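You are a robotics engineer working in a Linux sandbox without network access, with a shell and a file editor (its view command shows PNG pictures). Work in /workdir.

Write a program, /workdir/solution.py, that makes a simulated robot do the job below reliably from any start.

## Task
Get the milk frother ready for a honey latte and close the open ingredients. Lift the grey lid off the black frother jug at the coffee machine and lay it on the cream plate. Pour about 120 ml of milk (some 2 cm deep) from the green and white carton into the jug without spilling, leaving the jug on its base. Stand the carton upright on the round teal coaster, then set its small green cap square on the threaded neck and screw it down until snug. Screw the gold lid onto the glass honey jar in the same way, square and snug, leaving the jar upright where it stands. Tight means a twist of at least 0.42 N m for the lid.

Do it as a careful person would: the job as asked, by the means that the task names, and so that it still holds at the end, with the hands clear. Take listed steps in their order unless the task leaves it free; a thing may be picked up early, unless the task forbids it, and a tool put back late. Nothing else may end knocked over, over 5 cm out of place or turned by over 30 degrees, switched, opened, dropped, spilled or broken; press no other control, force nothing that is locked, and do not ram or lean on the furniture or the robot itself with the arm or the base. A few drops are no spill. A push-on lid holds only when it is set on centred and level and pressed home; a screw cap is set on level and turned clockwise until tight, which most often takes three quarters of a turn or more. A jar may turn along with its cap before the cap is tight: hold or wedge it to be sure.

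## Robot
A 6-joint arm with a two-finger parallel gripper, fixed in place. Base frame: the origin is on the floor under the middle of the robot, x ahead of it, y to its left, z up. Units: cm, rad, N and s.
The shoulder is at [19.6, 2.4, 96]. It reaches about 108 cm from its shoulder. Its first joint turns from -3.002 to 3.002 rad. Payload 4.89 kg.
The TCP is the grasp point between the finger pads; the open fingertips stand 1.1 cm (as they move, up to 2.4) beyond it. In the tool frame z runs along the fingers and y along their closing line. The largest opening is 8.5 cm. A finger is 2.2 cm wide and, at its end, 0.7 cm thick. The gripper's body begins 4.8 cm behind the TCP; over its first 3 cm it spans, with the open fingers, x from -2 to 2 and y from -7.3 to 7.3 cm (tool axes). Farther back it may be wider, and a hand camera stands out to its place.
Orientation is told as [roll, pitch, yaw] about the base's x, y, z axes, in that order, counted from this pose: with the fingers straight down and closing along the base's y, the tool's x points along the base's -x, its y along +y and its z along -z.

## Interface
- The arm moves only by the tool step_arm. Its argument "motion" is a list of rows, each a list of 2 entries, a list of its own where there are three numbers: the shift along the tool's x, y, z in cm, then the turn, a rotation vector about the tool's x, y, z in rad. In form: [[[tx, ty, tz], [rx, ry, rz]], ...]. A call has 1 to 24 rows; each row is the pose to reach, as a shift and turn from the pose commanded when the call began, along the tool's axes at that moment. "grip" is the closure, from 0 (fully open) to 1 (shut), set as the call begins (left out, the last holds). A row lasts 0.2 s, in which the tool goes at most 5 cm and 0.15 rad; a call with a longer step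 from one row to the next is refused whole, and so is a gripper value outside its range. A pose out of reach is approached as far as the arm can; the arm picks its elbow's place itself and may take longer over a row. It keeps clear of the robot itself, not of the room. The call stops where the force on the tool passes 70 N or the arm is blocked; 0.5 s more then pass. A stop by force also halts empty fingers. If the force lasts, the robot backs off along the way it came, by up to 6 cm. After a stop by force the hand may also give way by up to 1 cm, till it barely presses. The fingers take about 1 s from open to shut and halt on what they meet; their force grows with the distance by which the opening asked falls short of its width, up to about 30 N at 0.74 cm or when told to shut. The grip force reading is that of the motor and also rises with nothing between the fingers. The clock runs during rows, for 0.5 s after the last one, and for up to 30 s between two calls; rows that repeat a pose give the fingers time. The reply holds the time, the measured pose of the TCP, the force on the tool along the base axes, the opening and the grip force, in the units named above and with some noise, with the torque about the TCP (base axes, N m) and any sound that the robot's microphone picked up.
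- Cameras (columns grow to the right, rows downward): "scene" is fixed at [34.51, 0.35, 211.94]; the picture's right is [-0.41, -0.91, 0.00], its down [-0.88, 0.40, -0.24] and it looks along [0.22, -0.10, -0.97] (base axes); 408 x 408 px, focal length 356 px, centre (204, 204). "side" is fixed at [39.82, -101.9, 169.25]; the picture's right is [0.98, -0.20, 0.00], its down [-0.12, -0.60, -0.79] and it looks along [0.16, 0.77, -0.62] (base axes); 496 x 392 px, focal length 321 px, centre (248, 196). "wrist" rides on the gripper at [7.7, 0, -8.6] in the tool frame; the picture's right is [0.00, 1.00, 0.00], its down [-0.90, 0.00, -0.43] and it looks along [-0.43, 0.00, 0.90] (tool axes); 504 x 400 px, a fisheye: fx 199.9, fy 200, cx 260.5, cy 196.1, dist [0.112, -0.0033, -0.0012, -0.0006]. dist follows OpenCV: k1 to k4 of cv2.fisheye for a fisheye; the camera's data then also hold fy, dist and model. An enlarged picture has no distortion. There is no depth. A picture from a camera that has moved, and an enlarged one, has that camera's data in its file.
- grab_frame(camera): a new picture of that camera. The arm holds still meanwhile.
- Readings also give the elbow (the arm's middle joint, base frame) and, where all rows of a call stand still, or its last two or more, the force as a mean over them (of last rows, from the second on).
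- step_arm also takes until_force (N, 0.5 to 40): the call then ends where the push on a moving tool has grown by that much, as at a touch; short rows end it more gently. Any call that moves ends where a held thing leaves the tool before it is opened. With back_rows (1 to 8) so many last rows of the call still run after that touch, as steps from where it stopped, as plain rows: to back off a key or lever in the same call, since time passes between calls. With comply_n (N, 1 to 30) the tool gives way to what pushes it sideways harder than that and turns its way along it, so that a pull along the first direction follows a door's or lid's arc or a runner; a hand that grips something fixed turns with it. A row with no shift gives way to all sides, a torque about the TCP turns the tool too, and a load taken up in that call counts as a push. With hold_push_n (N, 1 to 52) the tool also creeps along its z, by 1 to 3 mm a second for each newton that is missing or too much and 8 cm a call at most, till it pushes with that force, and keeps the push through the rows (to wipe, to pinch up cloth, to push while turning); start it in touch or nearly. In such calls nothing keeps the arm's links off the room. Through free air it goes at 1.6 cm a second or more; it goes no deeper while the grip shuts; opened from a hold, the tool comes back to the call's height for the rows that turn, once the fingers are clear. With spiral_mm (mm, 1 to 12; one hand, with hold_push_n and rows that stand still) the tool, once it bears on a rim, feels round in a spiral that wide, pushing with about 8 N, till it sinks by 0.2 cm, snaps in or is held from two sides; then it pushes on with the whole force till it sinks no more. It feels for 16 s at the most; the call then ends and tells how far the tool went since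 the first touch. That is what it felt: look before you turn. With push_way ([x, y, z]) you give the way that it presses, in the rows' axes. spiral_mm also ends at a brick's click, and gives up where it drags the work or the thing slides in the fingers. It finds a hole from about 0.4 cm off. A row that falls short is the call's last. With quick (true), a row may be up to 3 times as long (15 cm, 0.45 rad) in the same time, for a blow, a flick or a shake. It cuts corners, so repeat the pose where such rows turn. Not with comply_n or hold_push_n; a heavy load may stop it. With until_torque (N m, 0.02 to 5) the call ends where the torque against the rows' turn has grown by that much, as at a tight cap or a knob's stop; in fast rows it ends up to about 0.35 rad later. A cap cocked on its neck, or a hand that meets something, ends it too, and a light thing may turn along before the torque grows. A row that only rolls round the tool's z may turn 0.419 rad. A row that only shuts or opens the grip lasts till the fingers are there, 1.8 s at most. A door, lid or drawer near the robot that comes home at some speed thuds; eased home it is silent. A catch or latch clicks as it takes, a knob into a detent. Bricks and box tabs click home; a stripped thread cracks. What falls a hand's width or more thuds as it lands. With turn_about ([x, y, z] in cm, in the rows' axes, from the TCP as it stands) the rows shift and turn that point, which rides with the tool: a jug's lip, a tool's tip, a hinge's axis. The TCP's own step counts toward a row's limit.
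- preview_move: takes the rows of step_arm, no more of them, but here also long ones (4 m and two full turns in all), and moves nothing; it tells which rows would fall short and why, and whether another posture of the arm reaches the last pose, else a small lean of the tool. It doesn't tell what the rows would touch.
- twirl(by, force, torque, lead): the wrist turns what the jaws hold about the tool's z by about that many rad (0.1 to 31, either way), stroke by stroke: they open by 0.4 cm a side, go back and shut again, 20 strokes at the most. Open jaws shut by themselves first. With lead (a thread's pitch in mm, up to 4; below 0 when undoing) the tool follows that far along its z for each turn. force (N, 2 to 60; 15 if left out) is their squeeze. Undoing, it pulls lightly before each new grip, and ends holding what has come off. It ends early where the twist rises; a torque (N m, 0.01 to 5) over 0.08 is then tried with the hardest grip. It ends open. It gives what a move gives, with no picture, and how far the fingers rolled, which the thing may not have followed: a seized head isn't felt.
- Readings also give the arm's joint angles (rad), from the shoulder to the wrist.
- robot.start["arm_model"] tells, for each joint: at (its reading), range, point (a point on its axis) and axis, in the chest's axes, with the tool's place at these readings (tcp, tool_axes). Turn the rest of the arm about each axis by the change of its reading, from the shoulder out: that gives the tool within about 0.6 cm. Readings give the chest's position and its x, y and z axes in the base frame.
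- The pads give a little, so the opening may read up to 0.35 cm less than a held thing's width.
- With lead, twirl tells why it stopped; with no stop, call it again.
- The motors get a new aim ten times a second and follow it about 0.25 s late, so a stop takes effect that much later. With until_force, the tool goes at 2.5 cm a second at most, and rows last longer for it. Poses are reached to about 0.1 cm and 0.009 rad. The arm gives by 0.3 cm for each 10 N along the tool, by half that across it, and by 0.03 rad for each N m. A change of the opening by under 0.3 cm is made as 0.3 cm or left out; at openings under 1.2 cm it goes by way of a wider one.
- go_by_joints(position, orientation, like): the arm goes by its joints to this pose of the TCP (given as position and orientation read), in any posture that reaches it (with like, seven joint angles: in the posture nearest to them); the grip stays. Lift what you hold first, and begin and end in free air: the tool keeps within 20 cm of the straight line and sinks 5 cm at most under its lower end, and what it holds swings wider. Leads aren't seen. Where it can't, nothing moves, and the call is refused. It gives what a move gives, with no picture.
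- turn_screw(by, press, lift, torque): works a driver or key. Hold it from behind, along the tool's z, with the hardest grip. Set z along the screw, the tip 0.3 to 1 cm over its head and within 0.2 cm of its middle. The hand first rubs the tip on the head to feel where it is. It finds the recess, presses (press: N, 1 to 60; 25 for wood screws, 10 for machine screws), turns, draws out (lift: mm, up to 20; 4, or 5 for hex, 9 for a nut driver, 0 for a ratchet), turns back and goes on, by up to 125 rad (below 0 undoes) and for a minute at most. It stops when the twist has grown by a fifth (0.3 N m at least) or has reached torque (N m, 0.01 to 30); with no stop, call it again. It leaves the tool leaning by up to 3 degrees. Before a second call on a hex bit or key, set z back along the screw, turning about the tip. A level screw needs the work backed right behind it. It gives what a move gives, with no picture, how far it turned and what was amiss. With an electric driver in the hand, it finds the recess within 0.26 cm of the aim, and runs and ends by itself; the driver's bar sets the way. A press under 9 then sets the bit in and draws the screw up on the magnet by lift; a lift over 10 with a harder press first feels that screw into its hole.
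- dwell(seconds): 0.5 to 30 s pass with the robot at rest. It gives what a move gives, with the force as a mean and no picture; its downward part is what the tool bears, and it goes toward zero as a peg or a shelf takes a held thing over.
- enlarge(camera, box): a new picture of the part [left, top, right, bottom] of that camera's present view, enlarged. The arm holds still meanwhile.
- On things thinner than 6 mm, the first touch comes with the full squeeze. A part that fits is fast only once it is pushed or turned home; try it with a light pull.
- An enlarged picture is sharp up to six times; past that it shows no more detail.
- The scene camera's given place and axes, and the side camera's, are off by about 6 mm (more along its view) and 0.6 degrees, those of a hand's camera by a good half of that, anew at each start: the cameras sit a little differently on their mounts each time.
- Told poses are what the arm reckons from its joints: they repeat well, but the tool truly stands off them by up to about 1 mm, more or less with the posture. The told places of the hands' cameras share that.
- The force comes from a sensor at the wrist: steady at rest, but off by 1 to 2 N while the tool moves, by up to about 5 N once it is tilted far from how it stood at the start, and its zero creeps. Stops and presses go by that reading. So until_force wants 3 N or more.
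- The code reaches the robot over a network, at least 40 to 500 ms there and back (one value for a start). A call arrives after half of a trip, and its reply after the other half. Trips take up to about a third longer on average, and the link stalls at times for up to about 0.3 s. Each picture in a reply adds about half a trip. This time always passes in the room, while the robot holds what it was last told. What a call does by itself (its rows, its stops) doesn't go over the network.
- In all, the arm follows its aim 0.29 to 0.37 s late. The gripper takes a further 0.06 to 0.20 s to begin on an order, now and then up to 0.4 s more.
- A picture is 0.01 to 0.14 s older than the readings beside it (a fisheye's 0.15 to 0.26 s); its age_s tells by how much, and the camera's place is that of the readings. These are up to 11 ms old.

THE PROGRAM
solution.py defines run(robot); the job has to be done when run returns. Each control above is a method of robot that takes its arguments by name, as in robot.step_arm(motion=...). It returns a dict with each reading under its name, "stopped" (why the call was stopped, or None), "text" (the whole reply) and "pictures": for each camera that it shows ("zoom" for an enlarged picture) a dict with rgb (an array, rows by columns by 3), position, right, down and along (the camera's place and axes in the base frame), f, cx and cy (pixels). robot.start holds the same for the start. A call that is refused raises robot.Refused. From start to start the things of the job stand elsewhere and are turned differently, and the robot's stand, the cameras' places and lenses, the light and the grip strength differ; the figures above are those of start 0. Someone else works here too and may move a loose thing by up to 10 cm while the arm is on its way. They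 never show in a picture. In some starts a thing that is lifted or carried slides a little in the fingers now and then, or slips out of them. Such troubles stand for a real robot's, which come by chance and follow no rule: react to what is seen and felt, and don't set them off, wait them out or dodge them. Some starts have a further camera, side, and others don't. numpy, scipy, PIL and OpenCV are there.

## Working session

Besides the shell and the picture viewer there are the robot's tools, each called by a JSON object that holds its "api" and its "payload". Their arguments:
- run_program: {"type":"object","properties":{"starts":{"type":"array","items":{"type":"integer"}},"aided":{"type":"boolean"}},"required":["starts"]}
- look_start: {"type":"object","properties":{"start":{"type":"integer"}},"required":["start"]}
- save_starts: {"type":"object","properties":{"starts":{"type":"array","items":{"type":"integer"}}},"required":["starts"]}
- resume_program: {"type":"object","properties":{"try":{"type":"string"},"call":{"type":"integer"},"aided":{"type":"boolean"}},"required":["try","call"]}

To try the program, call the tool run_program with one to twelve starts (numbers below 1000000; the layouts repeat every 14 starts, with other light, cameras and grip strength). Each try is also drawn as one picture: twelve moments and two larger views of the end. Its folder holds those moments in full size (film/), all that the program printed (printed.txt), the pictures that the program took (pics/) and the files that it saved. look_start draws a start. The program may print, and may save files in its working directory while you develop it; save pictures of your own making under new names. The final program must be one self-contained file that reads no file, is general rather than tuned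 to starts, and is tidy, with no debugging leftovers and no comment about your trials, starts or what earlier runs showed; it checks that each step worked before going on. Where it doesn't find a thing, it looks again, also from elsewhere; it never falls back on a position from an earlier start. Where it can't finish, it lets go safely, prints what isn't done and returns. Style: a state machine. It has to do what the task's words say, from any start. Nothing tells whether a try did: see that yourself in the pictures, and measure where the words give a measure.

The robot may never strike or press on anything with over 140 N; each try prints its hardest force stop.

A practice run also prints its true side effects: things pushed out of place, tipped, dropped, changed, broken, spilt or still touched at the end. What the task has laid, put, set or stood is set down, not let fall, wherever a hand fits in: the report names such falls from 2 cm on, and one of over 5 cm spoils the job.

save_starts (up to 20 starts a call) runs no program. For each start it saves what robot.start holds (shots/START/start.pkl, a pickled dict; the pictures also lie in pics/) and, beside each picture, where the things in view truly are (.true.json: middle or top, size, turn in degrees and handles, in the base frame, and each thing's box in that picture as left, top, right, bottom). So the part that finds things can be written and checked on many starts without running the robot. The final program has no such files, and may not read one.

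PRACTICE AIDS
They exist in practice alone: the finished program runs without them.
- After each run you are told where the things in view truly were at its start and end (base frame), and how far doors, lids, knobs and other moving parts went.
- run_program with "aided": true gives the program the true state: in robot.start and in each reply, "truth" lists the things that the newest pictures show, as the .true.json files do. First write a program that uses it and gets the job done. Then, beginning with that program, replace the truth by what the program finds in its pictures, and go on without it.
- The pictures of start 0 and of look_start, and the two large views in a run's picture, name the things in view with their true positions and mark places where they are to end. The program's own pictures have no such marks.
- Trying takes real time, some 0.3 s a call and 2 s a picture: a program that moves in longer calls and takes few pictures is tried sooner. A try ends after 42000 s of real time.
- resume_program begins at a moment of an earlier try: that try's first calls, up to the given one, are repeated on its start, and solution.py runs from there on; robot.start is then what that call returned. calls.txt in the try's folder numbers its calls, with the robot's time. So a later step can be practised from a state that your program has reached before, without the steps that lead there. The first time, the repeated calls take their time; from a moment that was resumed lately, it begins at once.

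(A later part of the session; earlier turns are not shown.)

```bash
cd /workdir; ls; wc -l dev/{core,cam,vis,fit,things,milk,skills,job}.py
```

```text
dev
dev_old_0228
dev_old_0550
dev_old_0800
dev_old_0950
good_029.py
pics
runs
shots
solution.py
start0
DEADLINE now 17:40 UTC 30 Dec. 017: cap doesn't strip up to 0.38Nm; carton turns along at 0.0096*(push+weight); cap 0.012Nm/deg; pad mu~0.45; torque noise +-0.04
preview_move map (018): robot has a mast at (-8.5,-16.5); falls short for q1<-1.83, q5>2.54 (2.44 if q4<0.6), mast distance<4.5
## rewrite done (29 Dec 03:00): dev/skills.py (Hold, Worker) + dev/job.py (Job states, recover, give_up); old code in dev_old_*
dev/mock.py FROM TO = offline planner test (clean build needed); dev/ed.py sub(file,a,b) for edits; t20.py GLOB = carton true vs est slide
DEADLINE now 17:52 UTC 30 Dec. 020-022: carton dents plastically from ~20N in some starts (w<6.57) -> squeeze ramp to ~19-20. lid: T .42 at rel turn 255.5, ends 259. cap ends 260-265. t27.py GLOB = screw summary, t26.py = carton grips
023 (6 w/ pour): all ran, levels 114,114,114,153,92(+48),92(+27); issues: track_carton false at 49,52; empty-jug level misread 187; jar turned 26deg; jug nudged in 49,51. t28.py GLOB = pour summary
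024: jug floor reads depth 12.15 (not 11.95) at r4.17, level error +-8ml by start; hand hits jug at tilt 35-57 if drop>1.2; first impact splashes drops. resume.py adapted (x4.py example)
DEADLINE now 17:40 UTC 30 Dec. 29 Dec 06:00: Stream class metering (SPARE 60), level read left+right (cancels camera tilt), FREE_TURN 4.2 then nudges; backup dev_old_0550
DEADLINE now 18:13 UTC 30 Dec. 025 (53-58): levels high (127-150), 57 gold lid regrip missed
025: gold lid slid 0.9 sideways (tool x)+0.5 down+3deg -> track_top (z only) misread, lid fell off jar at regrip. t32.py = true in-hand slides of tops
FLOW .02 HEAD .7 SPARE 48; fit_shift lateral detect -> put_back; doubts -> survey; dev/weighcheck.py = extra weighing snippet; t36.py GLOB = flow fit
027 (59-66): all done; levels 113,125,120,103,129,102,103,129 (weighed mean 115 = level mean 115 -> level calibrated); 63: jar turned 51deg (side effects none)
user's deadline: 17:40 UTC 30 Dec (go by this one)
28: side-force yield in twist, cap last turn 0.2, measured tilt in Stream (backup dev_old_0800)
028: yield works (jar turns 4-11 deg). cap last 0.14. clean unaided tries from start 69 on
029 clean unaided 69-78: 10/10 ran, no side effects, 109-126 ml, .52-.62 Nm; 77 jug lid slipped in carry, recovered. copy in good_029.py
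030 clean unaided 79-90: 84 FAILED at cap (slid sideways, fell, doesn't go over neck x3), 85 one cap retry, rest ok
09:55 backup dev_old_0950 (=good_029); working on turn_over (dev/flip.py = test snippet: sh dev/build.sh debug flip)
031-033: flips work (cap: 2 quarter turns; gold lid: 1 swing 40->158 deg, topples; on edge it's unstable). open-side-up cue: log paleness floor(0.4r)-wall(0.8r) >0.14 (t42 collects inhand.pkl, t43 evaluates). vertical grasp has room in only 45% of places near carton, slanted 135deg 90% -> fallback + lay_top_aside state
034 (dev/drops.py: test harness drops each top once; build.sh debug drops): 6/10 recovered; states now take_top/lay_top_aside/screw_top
  365 dev/core.py
   42 dev/cam.py
  124 dev/vis.py
  119 dev/fit.py
  103 dev/things.py
   82 dev/milk.py
  256 dev/skills.py
  530 dev/job.py
 1621 total
```

```bash
cd /workdir; ls runs | tail -12; for s in 82 86; do echo == $s; tail -40 runs/035_start$s/printed.txt | cut -c1-220; ls runs/035_start$s; done
```

```text
034_start81
034_start83
035_start74
035_start76
035_start77
035_start80
035_start82
035_start83
035_start85
035_start86
035_start87
035_start89
== 82
screw_top: the cap has left the fingers
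take_top: the cap can't be seen
take_top: the cap can't be seen
take_top: the cap can't be seen
take_top: the cap can't be seen
take_top: the cap can't be seen
take_top: the cap can't be seen
Not done: screw the cap onto the carton; screw the gold lid tight onto the jar. The jug holds 120 ml, and the gold lid took 0.00 N m.
takeC screwC takeC takeC takeC takeC takeC takeC
S 17 carton 685 t 716
calls.txt
film
film.png
log.txt
pics
printed.txt
rec.pkl
solution.py
== 86
screw_top: the cap has left the fingers
take_top: the cap can't be seen
take_top: the cap can't be seen
take_top: the cap can't be seen
take_top: the cap can't be seen
take_top: the cap can't be seen
take_top: the cap can't be seen
Not done: screw the cap onto the carton; screw the gold lid tight onto the jar. The jug holds 120 ml, and the gold lid took 0.00 N m.
takeC screwC takeC takeC takeC takeC takeC takeC
S 20 carton 601 t 622
calls.txt
film
film.png
log.txt
pics
printed.txt
rec.pkl
solution.py
```

View /workdir/runs/035_start82/film.png

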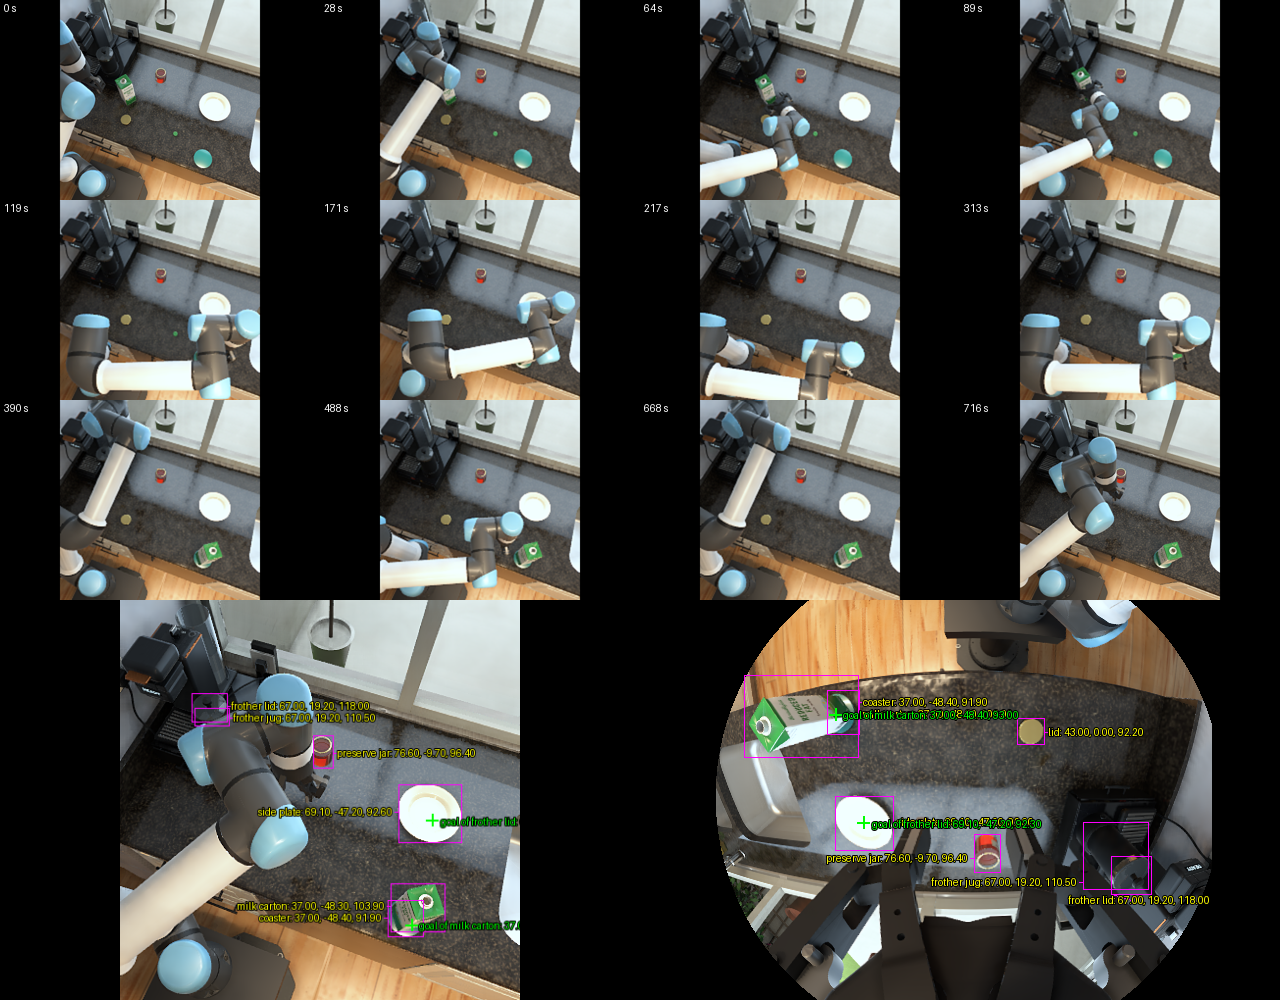

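View /workdir/runs/035_start86/film.png

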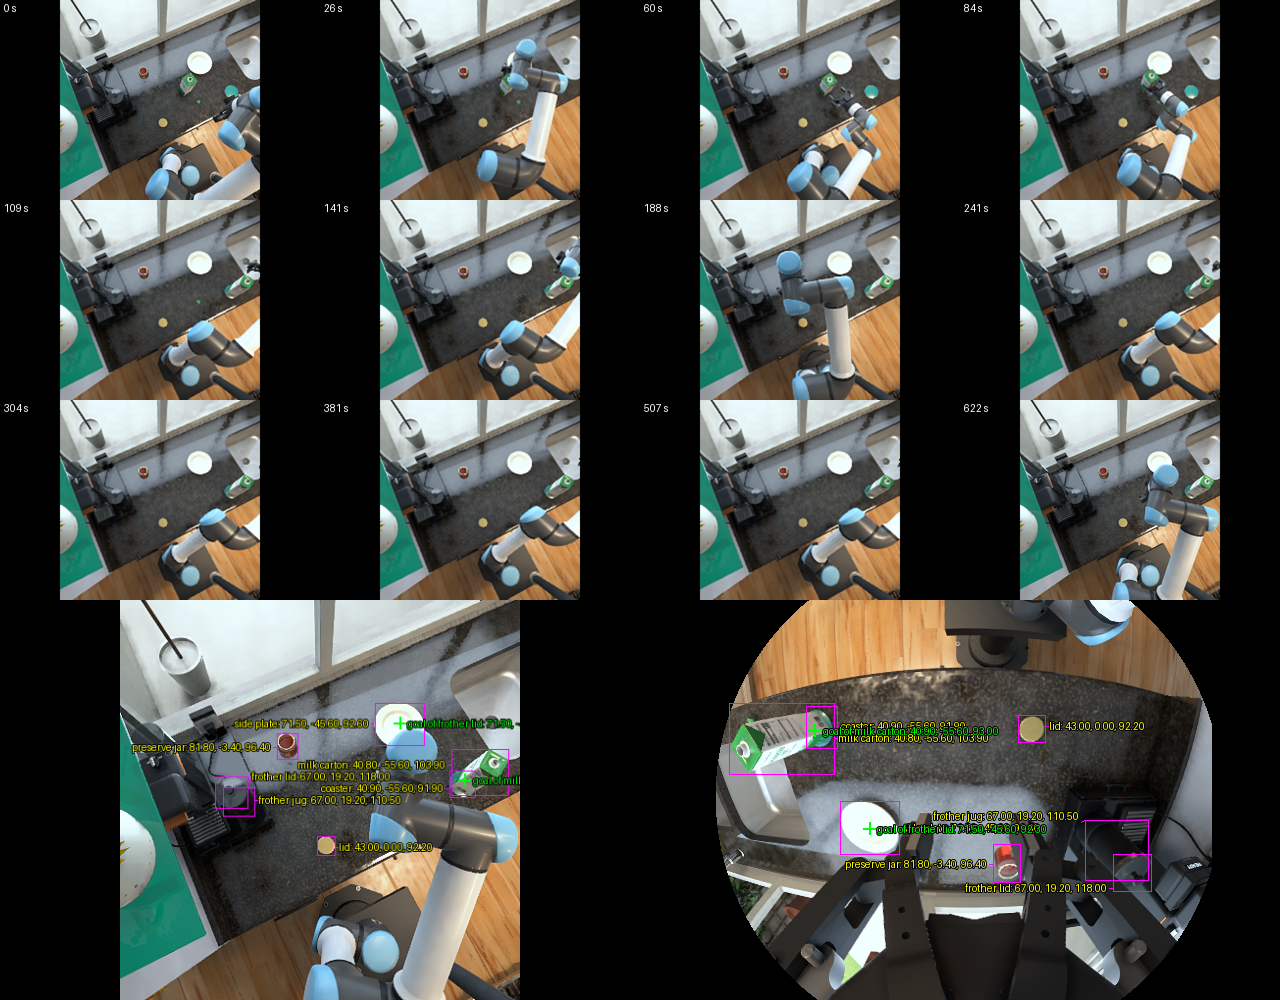

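```bash
cd /workdir; cat dev/job.py
```

```text
# ---------------------------------------------------------------- the job

ATTEMPTS = 7                         # how often a state may be entered
KNOB_PITCH, KNOB_WIDTH = math.radians(60), 2.55
PLATE_FLOOR = COUNTER + 0.5
CARTON_PITCH, CARTON_WIDTH, CARTON_GRASP = math.radians(27), 6.65, 12.0
CARTON_SQUEEZE = 20.5                # holds the full carton without denting it
SLANT = math.radians(135)            # pitch of a hand that fetches a top from beside something tall
PALM, PALM_PUSH = 4.7, 52.0          # how far the palm lies behind the TCP, and how hard it presses
FREE_TURN = 4.2                      # a top may be turned this far before it nears its seat
TIGHT = 0.48                         # N m on the gold lid: what the task asks, and the sensor's error on top
STEPS = ("lay the jug's lid on the plate", "pour 120 ml of milk into the jug", "stand the carton on the coaster",
         "screw the cap onto the carton", "screw the gold lid tight onto the jar")
LID_LAID, MILK_POURED, CARTON_STOOD, CAP_SCREWED, JAR_CLOSED = STEPS


class Swing(NamedTuple):
    """A turn of a screw top about the fingers' closing line."""
    middle: tuple                    # of the top, in the tool frame
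    heights: tuple                   # of that point over the worktop, before and after
    pitches: tuple                   # of the hand, before and after

    def stances(self, spot, azimuth):
        """The grasp, the lift, the swing and the rest."""
        (start, end), (first, last) = self.heights, self.pitches
        clear = max(self.heights) + 2.5
        return [stance_at(spot + height * UP - hand(azimuth, pitch) @ self.middle, azimuth, pitch)
                for height, pitch in ((start, first), (clear, first), (clear, last), (end, last))]


class Top(NamedTuple):
    """A screw top and what it goes on."""
    name: str
    vessel: str
    width: float
    grasp: float                     # height of the TCP over the top's place
    mouth: float                     # height of that place over the vessel's, with the top on the rim
    entry: float                     # how far it slips over the rim before the thread takes
    push: float                      # keeps the vessel from turning along
    snug: float                      # N m
    nudge: float                     # a small turn that shows whether it is snug
    last: float                      # the turn that it gets once it is
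    edges: list                      # what shows of it in the fingers; the first does so against any background
    inside: Edge                     # shows only where it lies open side up
    swings: list                     # that turn it over


CAP = Top("cap", "carton", 2.7, 1.6, 1.0, 0.45, 22.0, 0.12, 0.1, 0.14,
          [Edge(1.35, -0.95, greenness, 0, 1.1), Edge(1.29, 0, vivid_green, 1.9, either=True)],
          Edge(1.05, -1.0, paleness, 1.5),
          [Swing((0.75, 0, 2.3), (0.55, 1.35), (0.785, 2.356)), Swing((-0.15, 0, 2.1), (1.35, 0.55), (0.785, 2.356))])
GOLD_LID = Top("gold lid", "jar", 6.05, 0.7, 2.9, 0.83, 18.0, 0.14, 0.06, 0.0,
               [Edge(2.98, 0, yellowness, 1.9), Edge(2.98, 0, yellowness, 0, 1.3)],
               Edge(2.7, 0, lack_of(paleness), 1.0),
               [Swing((0.6, 0, 1.6), (0.75, 3.05), (0.7, 2.76))])


class Job(Worker):
    """The state machine: each state is a method that does one step, checks it and returns the next state."""

    def __init__(self, robot):
        super().__init__(robot)
        self.done = set()
        self.failed = None           # the state that last ran into trouble
        self.strength = None         # the fingers' full force
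        self.in_carton = None        # ml
        self.in_jug = 0.0
        self.lid_twist = 0.0         # N m

    @property
    def top(self):
        """The screw top whose turn it is."""
        return GOLD_LID if CAP_SCREWED in self.done else CAP

    def run(self):
        state, visits = self.find_things, collections.Counter()
        while state:
            visits[state, self.top.name] += 1
            if visits[state, self.top.name] > ATTEMPTS and state != self.recover:
                state = self.give_up
            try:
                state = state()
            except (Trouble, self.arm.robot.Refused) as trouble:
                print(f"{state.__name__}: {trouble}")
                self.failed, state = state, self.give_up if state == self.recover else self.recover
        missing = [step for step in STEPS if step not in self.done]
        print("Not done: " + "; ".join(missing) + "." if missing else "Done.",
              f"The jug holds {self.in_jug:.0f} ml, and the gold lid took {self.lid_twist:.2f} N m.")

    # ------------------------------------------------------------ states: getting ready

    def find_things(self):
        self.survey([name for name, kind in KINDS.items() if kind.score and name not in self.places])
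        self.places["jug"] = at(self.places["jug lid"], COUNTER + KINDS["jug"].depth)
        return self.calibrate_camera

    def calibrate_camera(self):
        """The carton's neck, seen at several turns of the hand, tells where the camera truly sits."""
        neck = self.locate("carton", 9.0)
        spots = [neck - back * heading(outward(neck)) + height * UP for back in range(0, 9, 2) for height in (6.5, 5)]
        turns = (-2.1, 0.0, 2.1) if self.arm.joints[5] > 0 else (2.1, 0.0, -2.1)
        stances = self.obstacles("carton").choose(
            [Stance(spot, wrist_azimuth(spot) + angle) for angle in turns] for spot in spots)
        shots = []
        for stance in stances:
            self.travel(stance)
            shots.append((self.eyes.zoom(neck, 3.0).picture, self.arm.axes))
        self.places["carton"] = self.eyes.calibrate(shots, neck, KINDS["carton"].edges)
        return self.take_jug_lid

    # ------------------------------------------------------------ states: the jug's lid

    def take_jug_lid(self):
        self.arm.grip(KNOB_WIDTH + 3.0)
        lid = self.locate("jug lid", 9.0, -4.0, 0.8)
        if self.strength is None:
            self.places["jug"] = at(lid, self.places["jug"][2])
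        grasps = (stance_at(lid + 3.1 * UP - 0.7 * heading(azimuth), azimuth, KNOB_PITCH)
                  for azimuth in self.facings(0.5))
        above, grasp = self.obstacles("jug lid", "jug", "plate").choose(
            [grasp.shifted(5 * UP), grasp] for grasp in grasps)
        self.travel(above)
        self.descend(grasp)
        self.arm.grip(0.0)
        self.take_hold("jug lid", KNOB_WIDTH)
        self.strength = self.arm.squeeze
        self.arm.shift(5 * UP)
        self.check_hold()
        return self.lay_jug_lid

    def lay_jug_lid(self):
        level = PLATE_FLOOR + KINDS["jug lid"].depth
        plate = self.locate("plate", 22.0, 0.0, outward(self.places["plate"]))
        azimuth = self.carry_over(at(plate, level), None, "plate")
        self.set_down(at(self.confirm("plate"), level), azimuth)
        return self.check_jug_lid

    def check_jug_lid(self):
        if not self.spot("jug lid"):
            self.locate("jug lid", 12.0, -4.0)
        if gap(self.places["jug lid"], self.places["plate"]) > 2.5:
            return self.take_jug_lid
        self.done.add(LID_LAID)
        return self.take_carton

    # ------------------------------------------------------------ states: the milk

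    def take_carton(self):
        self.arm.grip(OPEN)
        expected = self.places["carton"]
        neck = self.locate("carton", 9.0)
        stayed = self.failed == self.take_carton and gap(expected, neck) < 0.5
        foot = neck - CARTON_HEIGHT * UP
        yaw = square_yaw(self.eyes.zoom(neck, 7.0), foot + CARTON_BODY * UP, CARTON_HALF)
        faces = sorted(yaw + np.arange(4) * math.pi / 2, key=lambda face: abs(wrap(face - outward(neck) - 0.6)))
        grasps = [stance_at(foot + CARTON_GRASP * UP - 0.6 * heading(face), face, CARTON_PITCH) for face in faces]
        before, grasp, _ = self.obstacles("carton", "coaster").choose(
            ([grasp.shifted(-back * grasp.pose[1][:, 2]), grasp, grasp.shifted(7 * UP)]
             for back in (9.0, 7.0) for grasp in grasps), ample=2.0)
        self.travel(before)
        empty_hand = self.arm.weigh()
        if face_contrast(self.eyes.view(), foot, grasp.azimuth, CARTON_HALF) < 1.8 and not stayed:
            raise Trouble("the carton is no longer where it was")
        self.arm.go(grasp, stride=2.0)
        self.squeeze_carton()
        self.take_hold("carton", CARTON_WIDTH)
        self.done.discard(CARTON_STOOD)
        self.arm.shift(6 * UP)
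        self.check_hold()
        self.in_carton = (self.arm.weigh() - empty_hand - CARTON_TARE) / MILK_WEIGHT
        self.check_hold()
        return self.pour

    def pour(self):
        if not self.track_carton() or self.in_jug >= LEAST:
            return self.stand_carton
        wanted, stream = DOSE - self.in_jug, Stream(self.in_carton)
        ready, steep = tilt_for(self.in_carton + 90), tilt_for(self.in_carton - wanted - SPARE)
        if self.obstacles("jug").room(self.tip(0, steep, 0.2)) < 0.3:
            raise Trouble("there is no room to pour")
        self.travel(stance_at(self.pouring_pose(0)[0], 0.0, self.pitch))
        if not self.track_carton():
            return self.stand_carton
        pause = 0
        try:
            self.arm.follow(self.tip(0, ready, 0.09))
            self.track_carton()
            pause = self.meter(stream, ready, wanted)
        finally:
            stream.run_until(self.arm.clock + 0.2 * pause + TAIL)
            self.in_jug += stream.volume
            tilt = roll_of(self.arm.aim[1])
            dry = min(tilt, ready)
            self.arm.follow([self.arm.aim] * pause + self.tip(tilt, dry, 0.13) + self.tip(dry, 0, 0.09))
        return self.stand_carton

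    def stand_carton(self):
        self.track_carton()
        facing = outward(self.places["coaster"])
        neck = self.locate("coaster", CARTON_GRASP + 6 + self.hold.drop, -10.0, facing) + CARTON_HEIGHT * UP
        azimuth = self.carry_over(neck, facing, "coaster")
        self.track_carton()
        self.set_down(neck, azimuth)
        return self.check_carton

    def check_carton(self):
        """The coaster has to show round the carton's foot, and the neck straight above."""
        foot = self.places["carton"] - CARTON_HEIGHT * UP
        coaster = fit_outline(self.eyes.view(), foot, [KINDS["coaster"].edges[0]._replace(far=1.3)], 2.0)
        if coaster.support < SURE or gap(self.locate("carton", 9.0), coaster.centre) > 1.8:
            return self.take_carton
        self.done.add(CARTON_STOOD)
        return self.check_milk

    def check_milk(self):
        """Read the level with the jug to the camera's left and to its right, so that the camera's errors cancel."""
        if self.in_jug:
            levels = []
            for facing, side in ((-0.75, -11.0), (2.4, 11.0)):
                rim = self.locate("jug", 7.0, 7.7, facing, side)
                levels.append(milk_in_jug(self.eyes.zoom(rim - 4 * UP, 6.0), rim))
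            self.in_jug = np.mean(levels) if np.ptp(levels) < 50 else np.median(levels + [self.in_jug])
        if self.in_jug < LEAST:
            return self.take_carton
        if self.in_jug <= MOST:
            self.done.add(MILK_POURED)
        return self.take_top

    # ------------------------------------------------------------ states: the screw tops

    def take_top(self):
        """Where there is room, the top is gripped twice, crosswise: that centres it on the hand's axis."""
        top = self.top
        self.arm.grip(top.width + 2.4)
        place = self.locate(top.name, 20.0)
        above, grasp, crosswise = self.plan_grasp(top, place)
        self.travel(above)
        self.descend(grasp.shifted(self.confirm(top.name) - place))
        self.arm.grip(0.0)
        self.take_hold(top.name, top.width)
        if crosswise.azimuth != grasp.azimuth:
            self.regrip(top, crosswise.azimuth)
        self.arm.shift(5 * UP)
        self.check_hold()
        return self.lay_top_aside if grasp.pitch == SLANT or self.upside_down() else self.screw_top

    def lay_top_aside(self):
        """A top that sits badly in the fingers is laid on a free spot, and turned over there if need be."""
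        top, upside_down = self.top, self.upside_down()
        spots = [np.array([x, y, COUNTER]) for x in range(46, 75, 7) for y in range(-50, 0, 7)]
        stances = self.obstacles().choose(
            [stance for swing in top.swings for stance in swing.stances(spot, azimuth)]
            for spot in sorted(spots, key=lambda spot: gap(spot, self.arm.position)) for azimuth in self.facings())
        position, axes = stances[0].pose
        place = at(position + axes @ top.swings[0].middle, COUNTER + KINDS[top.name].depth)
        self.set_down(place, self.carry_over(place, stances[0].azimuth))
        if upside_down:
            self.turn_over(top, place, stances)
        return self.take_top

    def screw_top(self):
        """Set the top on, turn it snug and let go."""
        top = self.top
        rim = self.find_mouth(top)
        middle = wrist_azimuth(rim)
        strokes = [(middle + 2.85, 5.75)] + [(middle + first, 2.6) for first in np.arange(2.85, -0.3, -0.5)]
        above, start, end = self.obstacles(top.vessel).choose(
            [start.shifted(height * UP), start, start._replace(azimuth=start.azimuth - sweep)]
            for azimuth, sweep in strokes for start in [self.hold.stance_for(rim, azimuth)] for height in (2.5, 1.5))
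        self.travel(above)
        if not self.set_on(top, rim, start.azimuth):
            self.arm.relax()
            self.arm.go(above, stride=1.0)
            return self.lay_top_aside
        if abs(self.hold.drop) > 0.25:
            self.regrip(top, start.azimuth)
        push = min(top.push, 0.63 * self.strength)
        snug = self.turn_down(top, push, start.azimuth, end.azimuth)
        if snug:
            self.arm.twist(8, top.last / 8, push)
        elif self.turn_back(push, start.azimuth):
            raise Trouble(f"the {top.name} didn't go on square")
        self.arm.relax()
        self.release(1.5)
        self.back_off()
        if not snug:
            return self.give_up
        if top is GOLD_LID:
            return self.tighten_gold_lid
        del self.places["cap"]
        self.done.add(CAP_SCREWED)
        return self.take_top

    def tighten_gold_lid(self):
        """The palm turns the lid, pressing so hard that the jar stays put on the worktop."""
        self.arm.grip(OPEN)
        lid = self.locate("gold lid", 7.0)
        presses = (stance_at(lid - PALM * UP, azimuth) for azimuth in self.facings())
        above, press, _ = self.obstacles("jar", "gold lid").choose(
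            [press.shifted(8 * UP), press, press._replace(azimuth=press.azimuth - 1.0)] for press in presses)
        self.travel(above)
        self.descend(press.shifted(1.5 * UP))
        if not self.arm.feel(-2.5 * UP, 6.0, 0.2) or self.arm.position[2] > press.position[2] + 0.6:
            raise Trouble("the palm doesn't lie on the gold lid")
        self.lid_twist = self.tighten(PALM_PUSH, TIGHT, 0.1)
        if self.lid_twist < TIGHT:
            raise Trouble("the gold lid isn't tight yet")
        self.arm.relax()
        self.arm.shift(3 * UP)
        self.back_off()
        self.done.add(JAR_CLOSED)
        return self.withdraw

    # ------------------------------------------------------------ states: trouble, and the end

    def recover(self):
        """Get clear, then go back to the step that failed, or first fetch what has fallen from the fingers."""
        self.arm.relax()
        if self.hold and not self.holding():
            name, origin = self.held, self.hold.origin
            self.release()
            near = gap(self.places[name], origin) < 4.0
            self.places[name][2] = origin[2] if near else COUNTER + KINDS[name].depth
        self.get_clear()
        fetch = {self.lay_jug_lid: self.check_jug_lid, self.pour: self.take_carton, self.stand_carton: self.take_carton,
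                 self.lay_top_aside: self.take_top, self.screw_top: self.take_top}
        return self.failed if self.hold else fetch.get(self.failed, self.failed)

    def give_up(self):
        with contextlib.suppress(Trouble, self.arm.robot.Refused):
            if self.hold:
                self.put_back()
        return self.withdraw

    def withdraw(self):
        with contextlib.suppress(Trouble, self.arm.robot.Refused):
            self.get_clear()
            self.travel(stance_at(np.array([45.0, -15.0, 132.0]), 0.0, self.pitch))

    # ------------------------------------------------------------ handling the carton

    def squeeze_carton(self):
        """The fingers' force follows from the opening asked: ask for less until it is firm or the card gives."""
        opening, force = CARTON_WIDTH + 0.15, 0.0
        for aim in (0.75, 1.0, 1.0, 1.0):
            if force:
                self.arm.grip(OPEN)
            opening -= (0.74 / self.strength + 0.009) * (aim * CARTON_SQUEEZE - force)
            self.arm.grip(opening)
            force = self.arm.squeeze
            gives = self.arm.opening < CARTON_WIDTH - 0.08 and force > 0.7 * CARTON_SQUEEZE
            if force < 4 or gives or force > min(0.88 * CARTON_SQUEEZE, 0.82 * self.strength):
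                return

    def track_carton(self):
        """See from the carton's print how it has slid in the fingers; tells whether it still sits well."""
        self.check_hold()
        hold, view = self.hold._replace(drop=0.0, lean=0.0), self.eyes.repeat(self.hold.view)
        cell, side, below, above = 0.06, 6, 90, 30
        across, height = np.meshgrid(np.arange(-46 - side, 47 + side), np.arange(5 - below, 183 + above))
        face = np.dstack([np.full(across.shape, -CARTON_HALF), cell * across, cell * height - CARTON_HEIGHT])
        face = hold.origin + face @ turn(hold.grasp.azimuth * UP).T
        pattern = markings(hold.view, face)[below:-above, side:-side]
        matches = []
        for lean in np.arange(-20, 21) / 100:
            seen = markings(view, hold._replace(lean=lean).slid(face))
            _, likeness, _, (_, row) = cv2.minMaxLoc(cv2.matchTemplate(seen, pattern, cv2.TM_CCOEFF_NORMED))
            matches.append((likeness - 2.0 * abs(lean - self.hold.lean), cell * (below - row), lean))
        likeness, drop, lean = max(matches)
        if likeness < 0.45:
            return False
        self.hold = hold._replace(drop=drop, lean=lean)
        return drop < 2.4 and abs(lean) < 0.15

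    def pouring_pose(self, tilt):
        """Tool pose with the carton tipped toward the jug's middle, its lip low but its shoulder off the rim."""
        upright = hand(0, self.pitch)
        lip = self.hold.in_hand(self.hold.origin) + upright.T @ [0, SPOUT_BORE, 0]
        axes = turn([-tilt, 0, 0]) @ upright
        steep, early = max(tilt, 0.9), max(0.0, 1 - tilt / 1.2)
        height = 0.9 + (CARTON_HALF - SPOUT_BORE + 3.7 * max(math.cos(steep), 0)) / math.sin(steep)
        return self.places["jug"] + [0, -0.8 - 13 * early, height + 6.5 * early] - axes @ lip, axes

    def tip(self, start, end, swing):
        count = math.ceil(abs(end - start) / swing)
        return [self.pouring_pose(tilt) for tilt in np.linspace(start, end, count + 1)[1:]]

    def meter(self, stream, tilt, wanted):
        """Tip the carton for a steady stream and follow its weight; gives the rows left till it is to go back."""
        while True:
            if stream.excess < SPARE and stream.volume < wanted - 12:
                steep = tilt_for(stream.filling - min(stream.volume + BRISK, wanted + SPARE))
                self.arm.follow(self.tip(tilt, steep, 0.1))
                stream.tip(roll_of(self.arm.axes), self.arm.clock - HEAD)
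                tilt = steep
            left = stream.time_of(wanted) - TAIL - self.arm.clock
            if left < 1.3:
                return max(0, round(left / 0.2))
            weight = self.arm.weight()
            stream.weigh(weight, self.arm.clock - 0.7)

    # ------------------------------------------------------------ handling the screw tops

    def plan_grasp(self, top, place):
        """Stances over the top, at it and crosswise to that; beside something tall, the hand leans away from it."""
        obstacles = self.obstacles(top.name, *([top.vessel] if place[2] > COUNTER + 5 else []))
        with contextlib.suppress(Trouble):
            grasps = [stance_at(place + top.grasp * UP, azimuth) for azimuth in self.facings()]
            return obstacles.choose(
                [grasp.shifted(5 * UP), grasp, grasp._replace(azimuth=grasp.azimuth + angle)]
                for angles in ((math.pi / 2, -math.pi / 2), (0.0,)) for grasp in grasps for angle in angles)
        middle, in_hand = place - KINDS[top.name].depth / 2 * UP, np.multiply(top.swings[0].middle, [-1, 1, 1])
        grasps = [stance_at(middle - hand(azimuth, SLANT) @ in_hand, azimuth, SLANT) for azimuth in self.facings()]
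        return obstacles.choose([grasp.shifted(5 * UP), grasp, grasp] for grasp in grasps)

    def upside_down(self):
        """A top that has fallen may lie open side up, which shows when it is taken from straight above."""
        _, strength = edge_strength(self.hold.view, self.hold.origin, self.top.inside, np.linspace(-0.18, 0.18, 15))
        return bool(self.failed) and abs(self.pitch - DOWNWARD) < 0.1 and np.median(strength.max(axis=1)) > 0.035

    def turn_over(self, top, place, stances):
        """Go through a top's swings: the cap stands on its edge in between, and the gold lid topples at the end."""
        self.travel(stances[0].shifted(5 * UP))
        for first in range(0, len(stances), 4):
            grasp, lifted, swung, rest = stances[first:first + 4]
            self.arm.go(grasp.shifted(UP), stride=2.0)
            self.descend(grasp)
            self.arm.grip(0.0)
            self.take_hold(top.name, top.width)
            self.arm.go(lifted, swung, rest.shifted(1.2 * UP), stride=1.5)
            self.arm.feel(-1.2 * UP, 4.0, 0.15)
            self.release(1.5)
            self.places[top.name] = place.copy()
            self.arm.shift(UP)
        self.arm.go(rest.shifted(6 * UP), Stance(place + 9 * UP, rest.azimuth), stride=2.0)

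    def track_top(self, top):
        """See how far the top has slid along the fingers; tells whether it has kept to the hand's axis."""
        self.check_hold()
        hold, view = self.hold, self.eyes.repeat(self.hold.view)

        def slide(edges, sideways):
            way = heading(hold.grasp.azimuth)
            return (fit_shift(view, hold.origin, edges, way, 4 * sideways, 1.4)
                    - fit_shift(hold.view, hold.origin, edges, way, sideways, 0.4))

        rise = slide(top.edges[:1], 0.0)[1]
        if abs(rise) > 0.2 and abs(slide(top.edges, 0.3)[0]) > 0.25:
            return False
        self.hold = hold._replace(drop=-rise)
        return True

    def find_mouth(self, top):
        """The top's place on the vessel's rim, from two opposite sides so that the camera's errors cancel."""
        height, lead = top.mouth + top.grasp + 3.5, top.width + 0.5
        first = self.locate(top.vessel, height, lead, outward(self.places[top.vessel]) - 1.75)
        self.hover(first, height, lead, self.arm.stance.azimuth + math.pi)
        second = self.confirm(top.vessel)
        if gap(first, second) > 0.6:
            raise Trouble(f"the {top.vessel} is no longer where it was")
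        self.places[top.vessel] = (first + second) / 2
        return self.places[top.vessel] + top.mouth * UP

    def set_on(self, top, rim, azimuth):
        """Lower the top; tells whether it went over the neck. On the rim, the torque tells which way to shift it."""
        if not self.track_top(top):
            return False
        aim = rim
        for _ in range(4):
            self.arm.go(self.hold.stance_for(aim + 0.8 * UP, azimuth), stride=1.0)
            if not self.arm.feel(-2.7 * UP, 4.0, 0.15):
                raise Trouble(f"the {top.name} met nothing")
            before = np.r_[self.arm.reply["wrist_force"], self.arm.reply["torque"]]
            self.arm.rest(4, hold_push_n=10)
            force, torque = np.split(np.r_[self.arm.reply["wrist_force"], self.arm.reply["torque"]] - before, 2)
            if self.track_top(top) and rim[2] - self.held_place()[2] > 0.5 * top.entry:
                return True
            side = np.cross(UP, 100 * torque + (top.grasp + KINDS[top.name].depth) * np.cross(UP, force))
            aim = at(self.held_place() + 0.14 * side / (np.linalg.norm(side) + 1e-6), rim[2])
        return False

    def regrip(self, top, azimuth):
        """Let go of the top where it rests, and take it anew."""
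        self.arm.relax()
        self.release(1.5)
        self.arm.go(Stance(self.places[top.name] + top.grasp * UP, azimuth), stride=1.0)
        self.arm.grip(0.0)
        self.take_hold(top.name, top.width)

    def turn_down(self, top, push, start, end):
        """Turn the top, in strokes from one azimuth to another; tells whether it ran down its thread and got snug."""
        self.arm.rest(4, hold_push_n=push)
        height, turned = self.arm.position[2], 0.0
        for _ in range(14):
            if self.arm.stance.azimuth - end < 0.9:
                self.regrip(top, start)
            before, twist = self.arm.stance.azimuth, self.arm.reply["torque"][2]
            count = min(7, round(min(before - end - 0.7, FREE_TURN - turned) / 0.1))
            stiff = count < 1 or self.arm.twist(count, 0.1, push, until_torque=max(0.08, top.snug + 0.02 - twist))
            self.check_hold()
            snug = stiff and self.tighten(push, top.snug, top.nudge) >= top.snug
            turned += before - self.arm.stance.azimuth
            if snug:
                return turned > 3.0 and height - self.arm.position[2] > 0.1
        return False

    def tighten(self, push, firm, step):
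        """Turn on in up to five small steps under a push, till the twist is firm; gives its mean over the last two."""
        self.arm.rest(math.ceil(3 + push / 6), hold_push_n=push)
        twists = []
        while len(twists) < 2 or len(twists) < 5 and np.mean(twists[-2:]) < firm:
            self.arm.twist(4, step / 4, push)
            twists.append(self.arm.reply["torque"][2])
        return np.mean(twists[-2:])

    def turn_back(self, push, start):
        """Undo a top that went on badly and lift it a little; tells whether it came free."""
        for _ in range(9):
            count = min(7, int((start - self.arm.stance.azimuth) / 0.1))
            if count > 0:
                self.arm.twist(count, -0.1, push)
        self.arm.relax()
        if not self.arm.feel(2.0 * UP, 3.0):
            return True
        self.arm.feel(-2.5 * UP, 4.0)
        return False


def run(robot):
    Job(robot).run()
```

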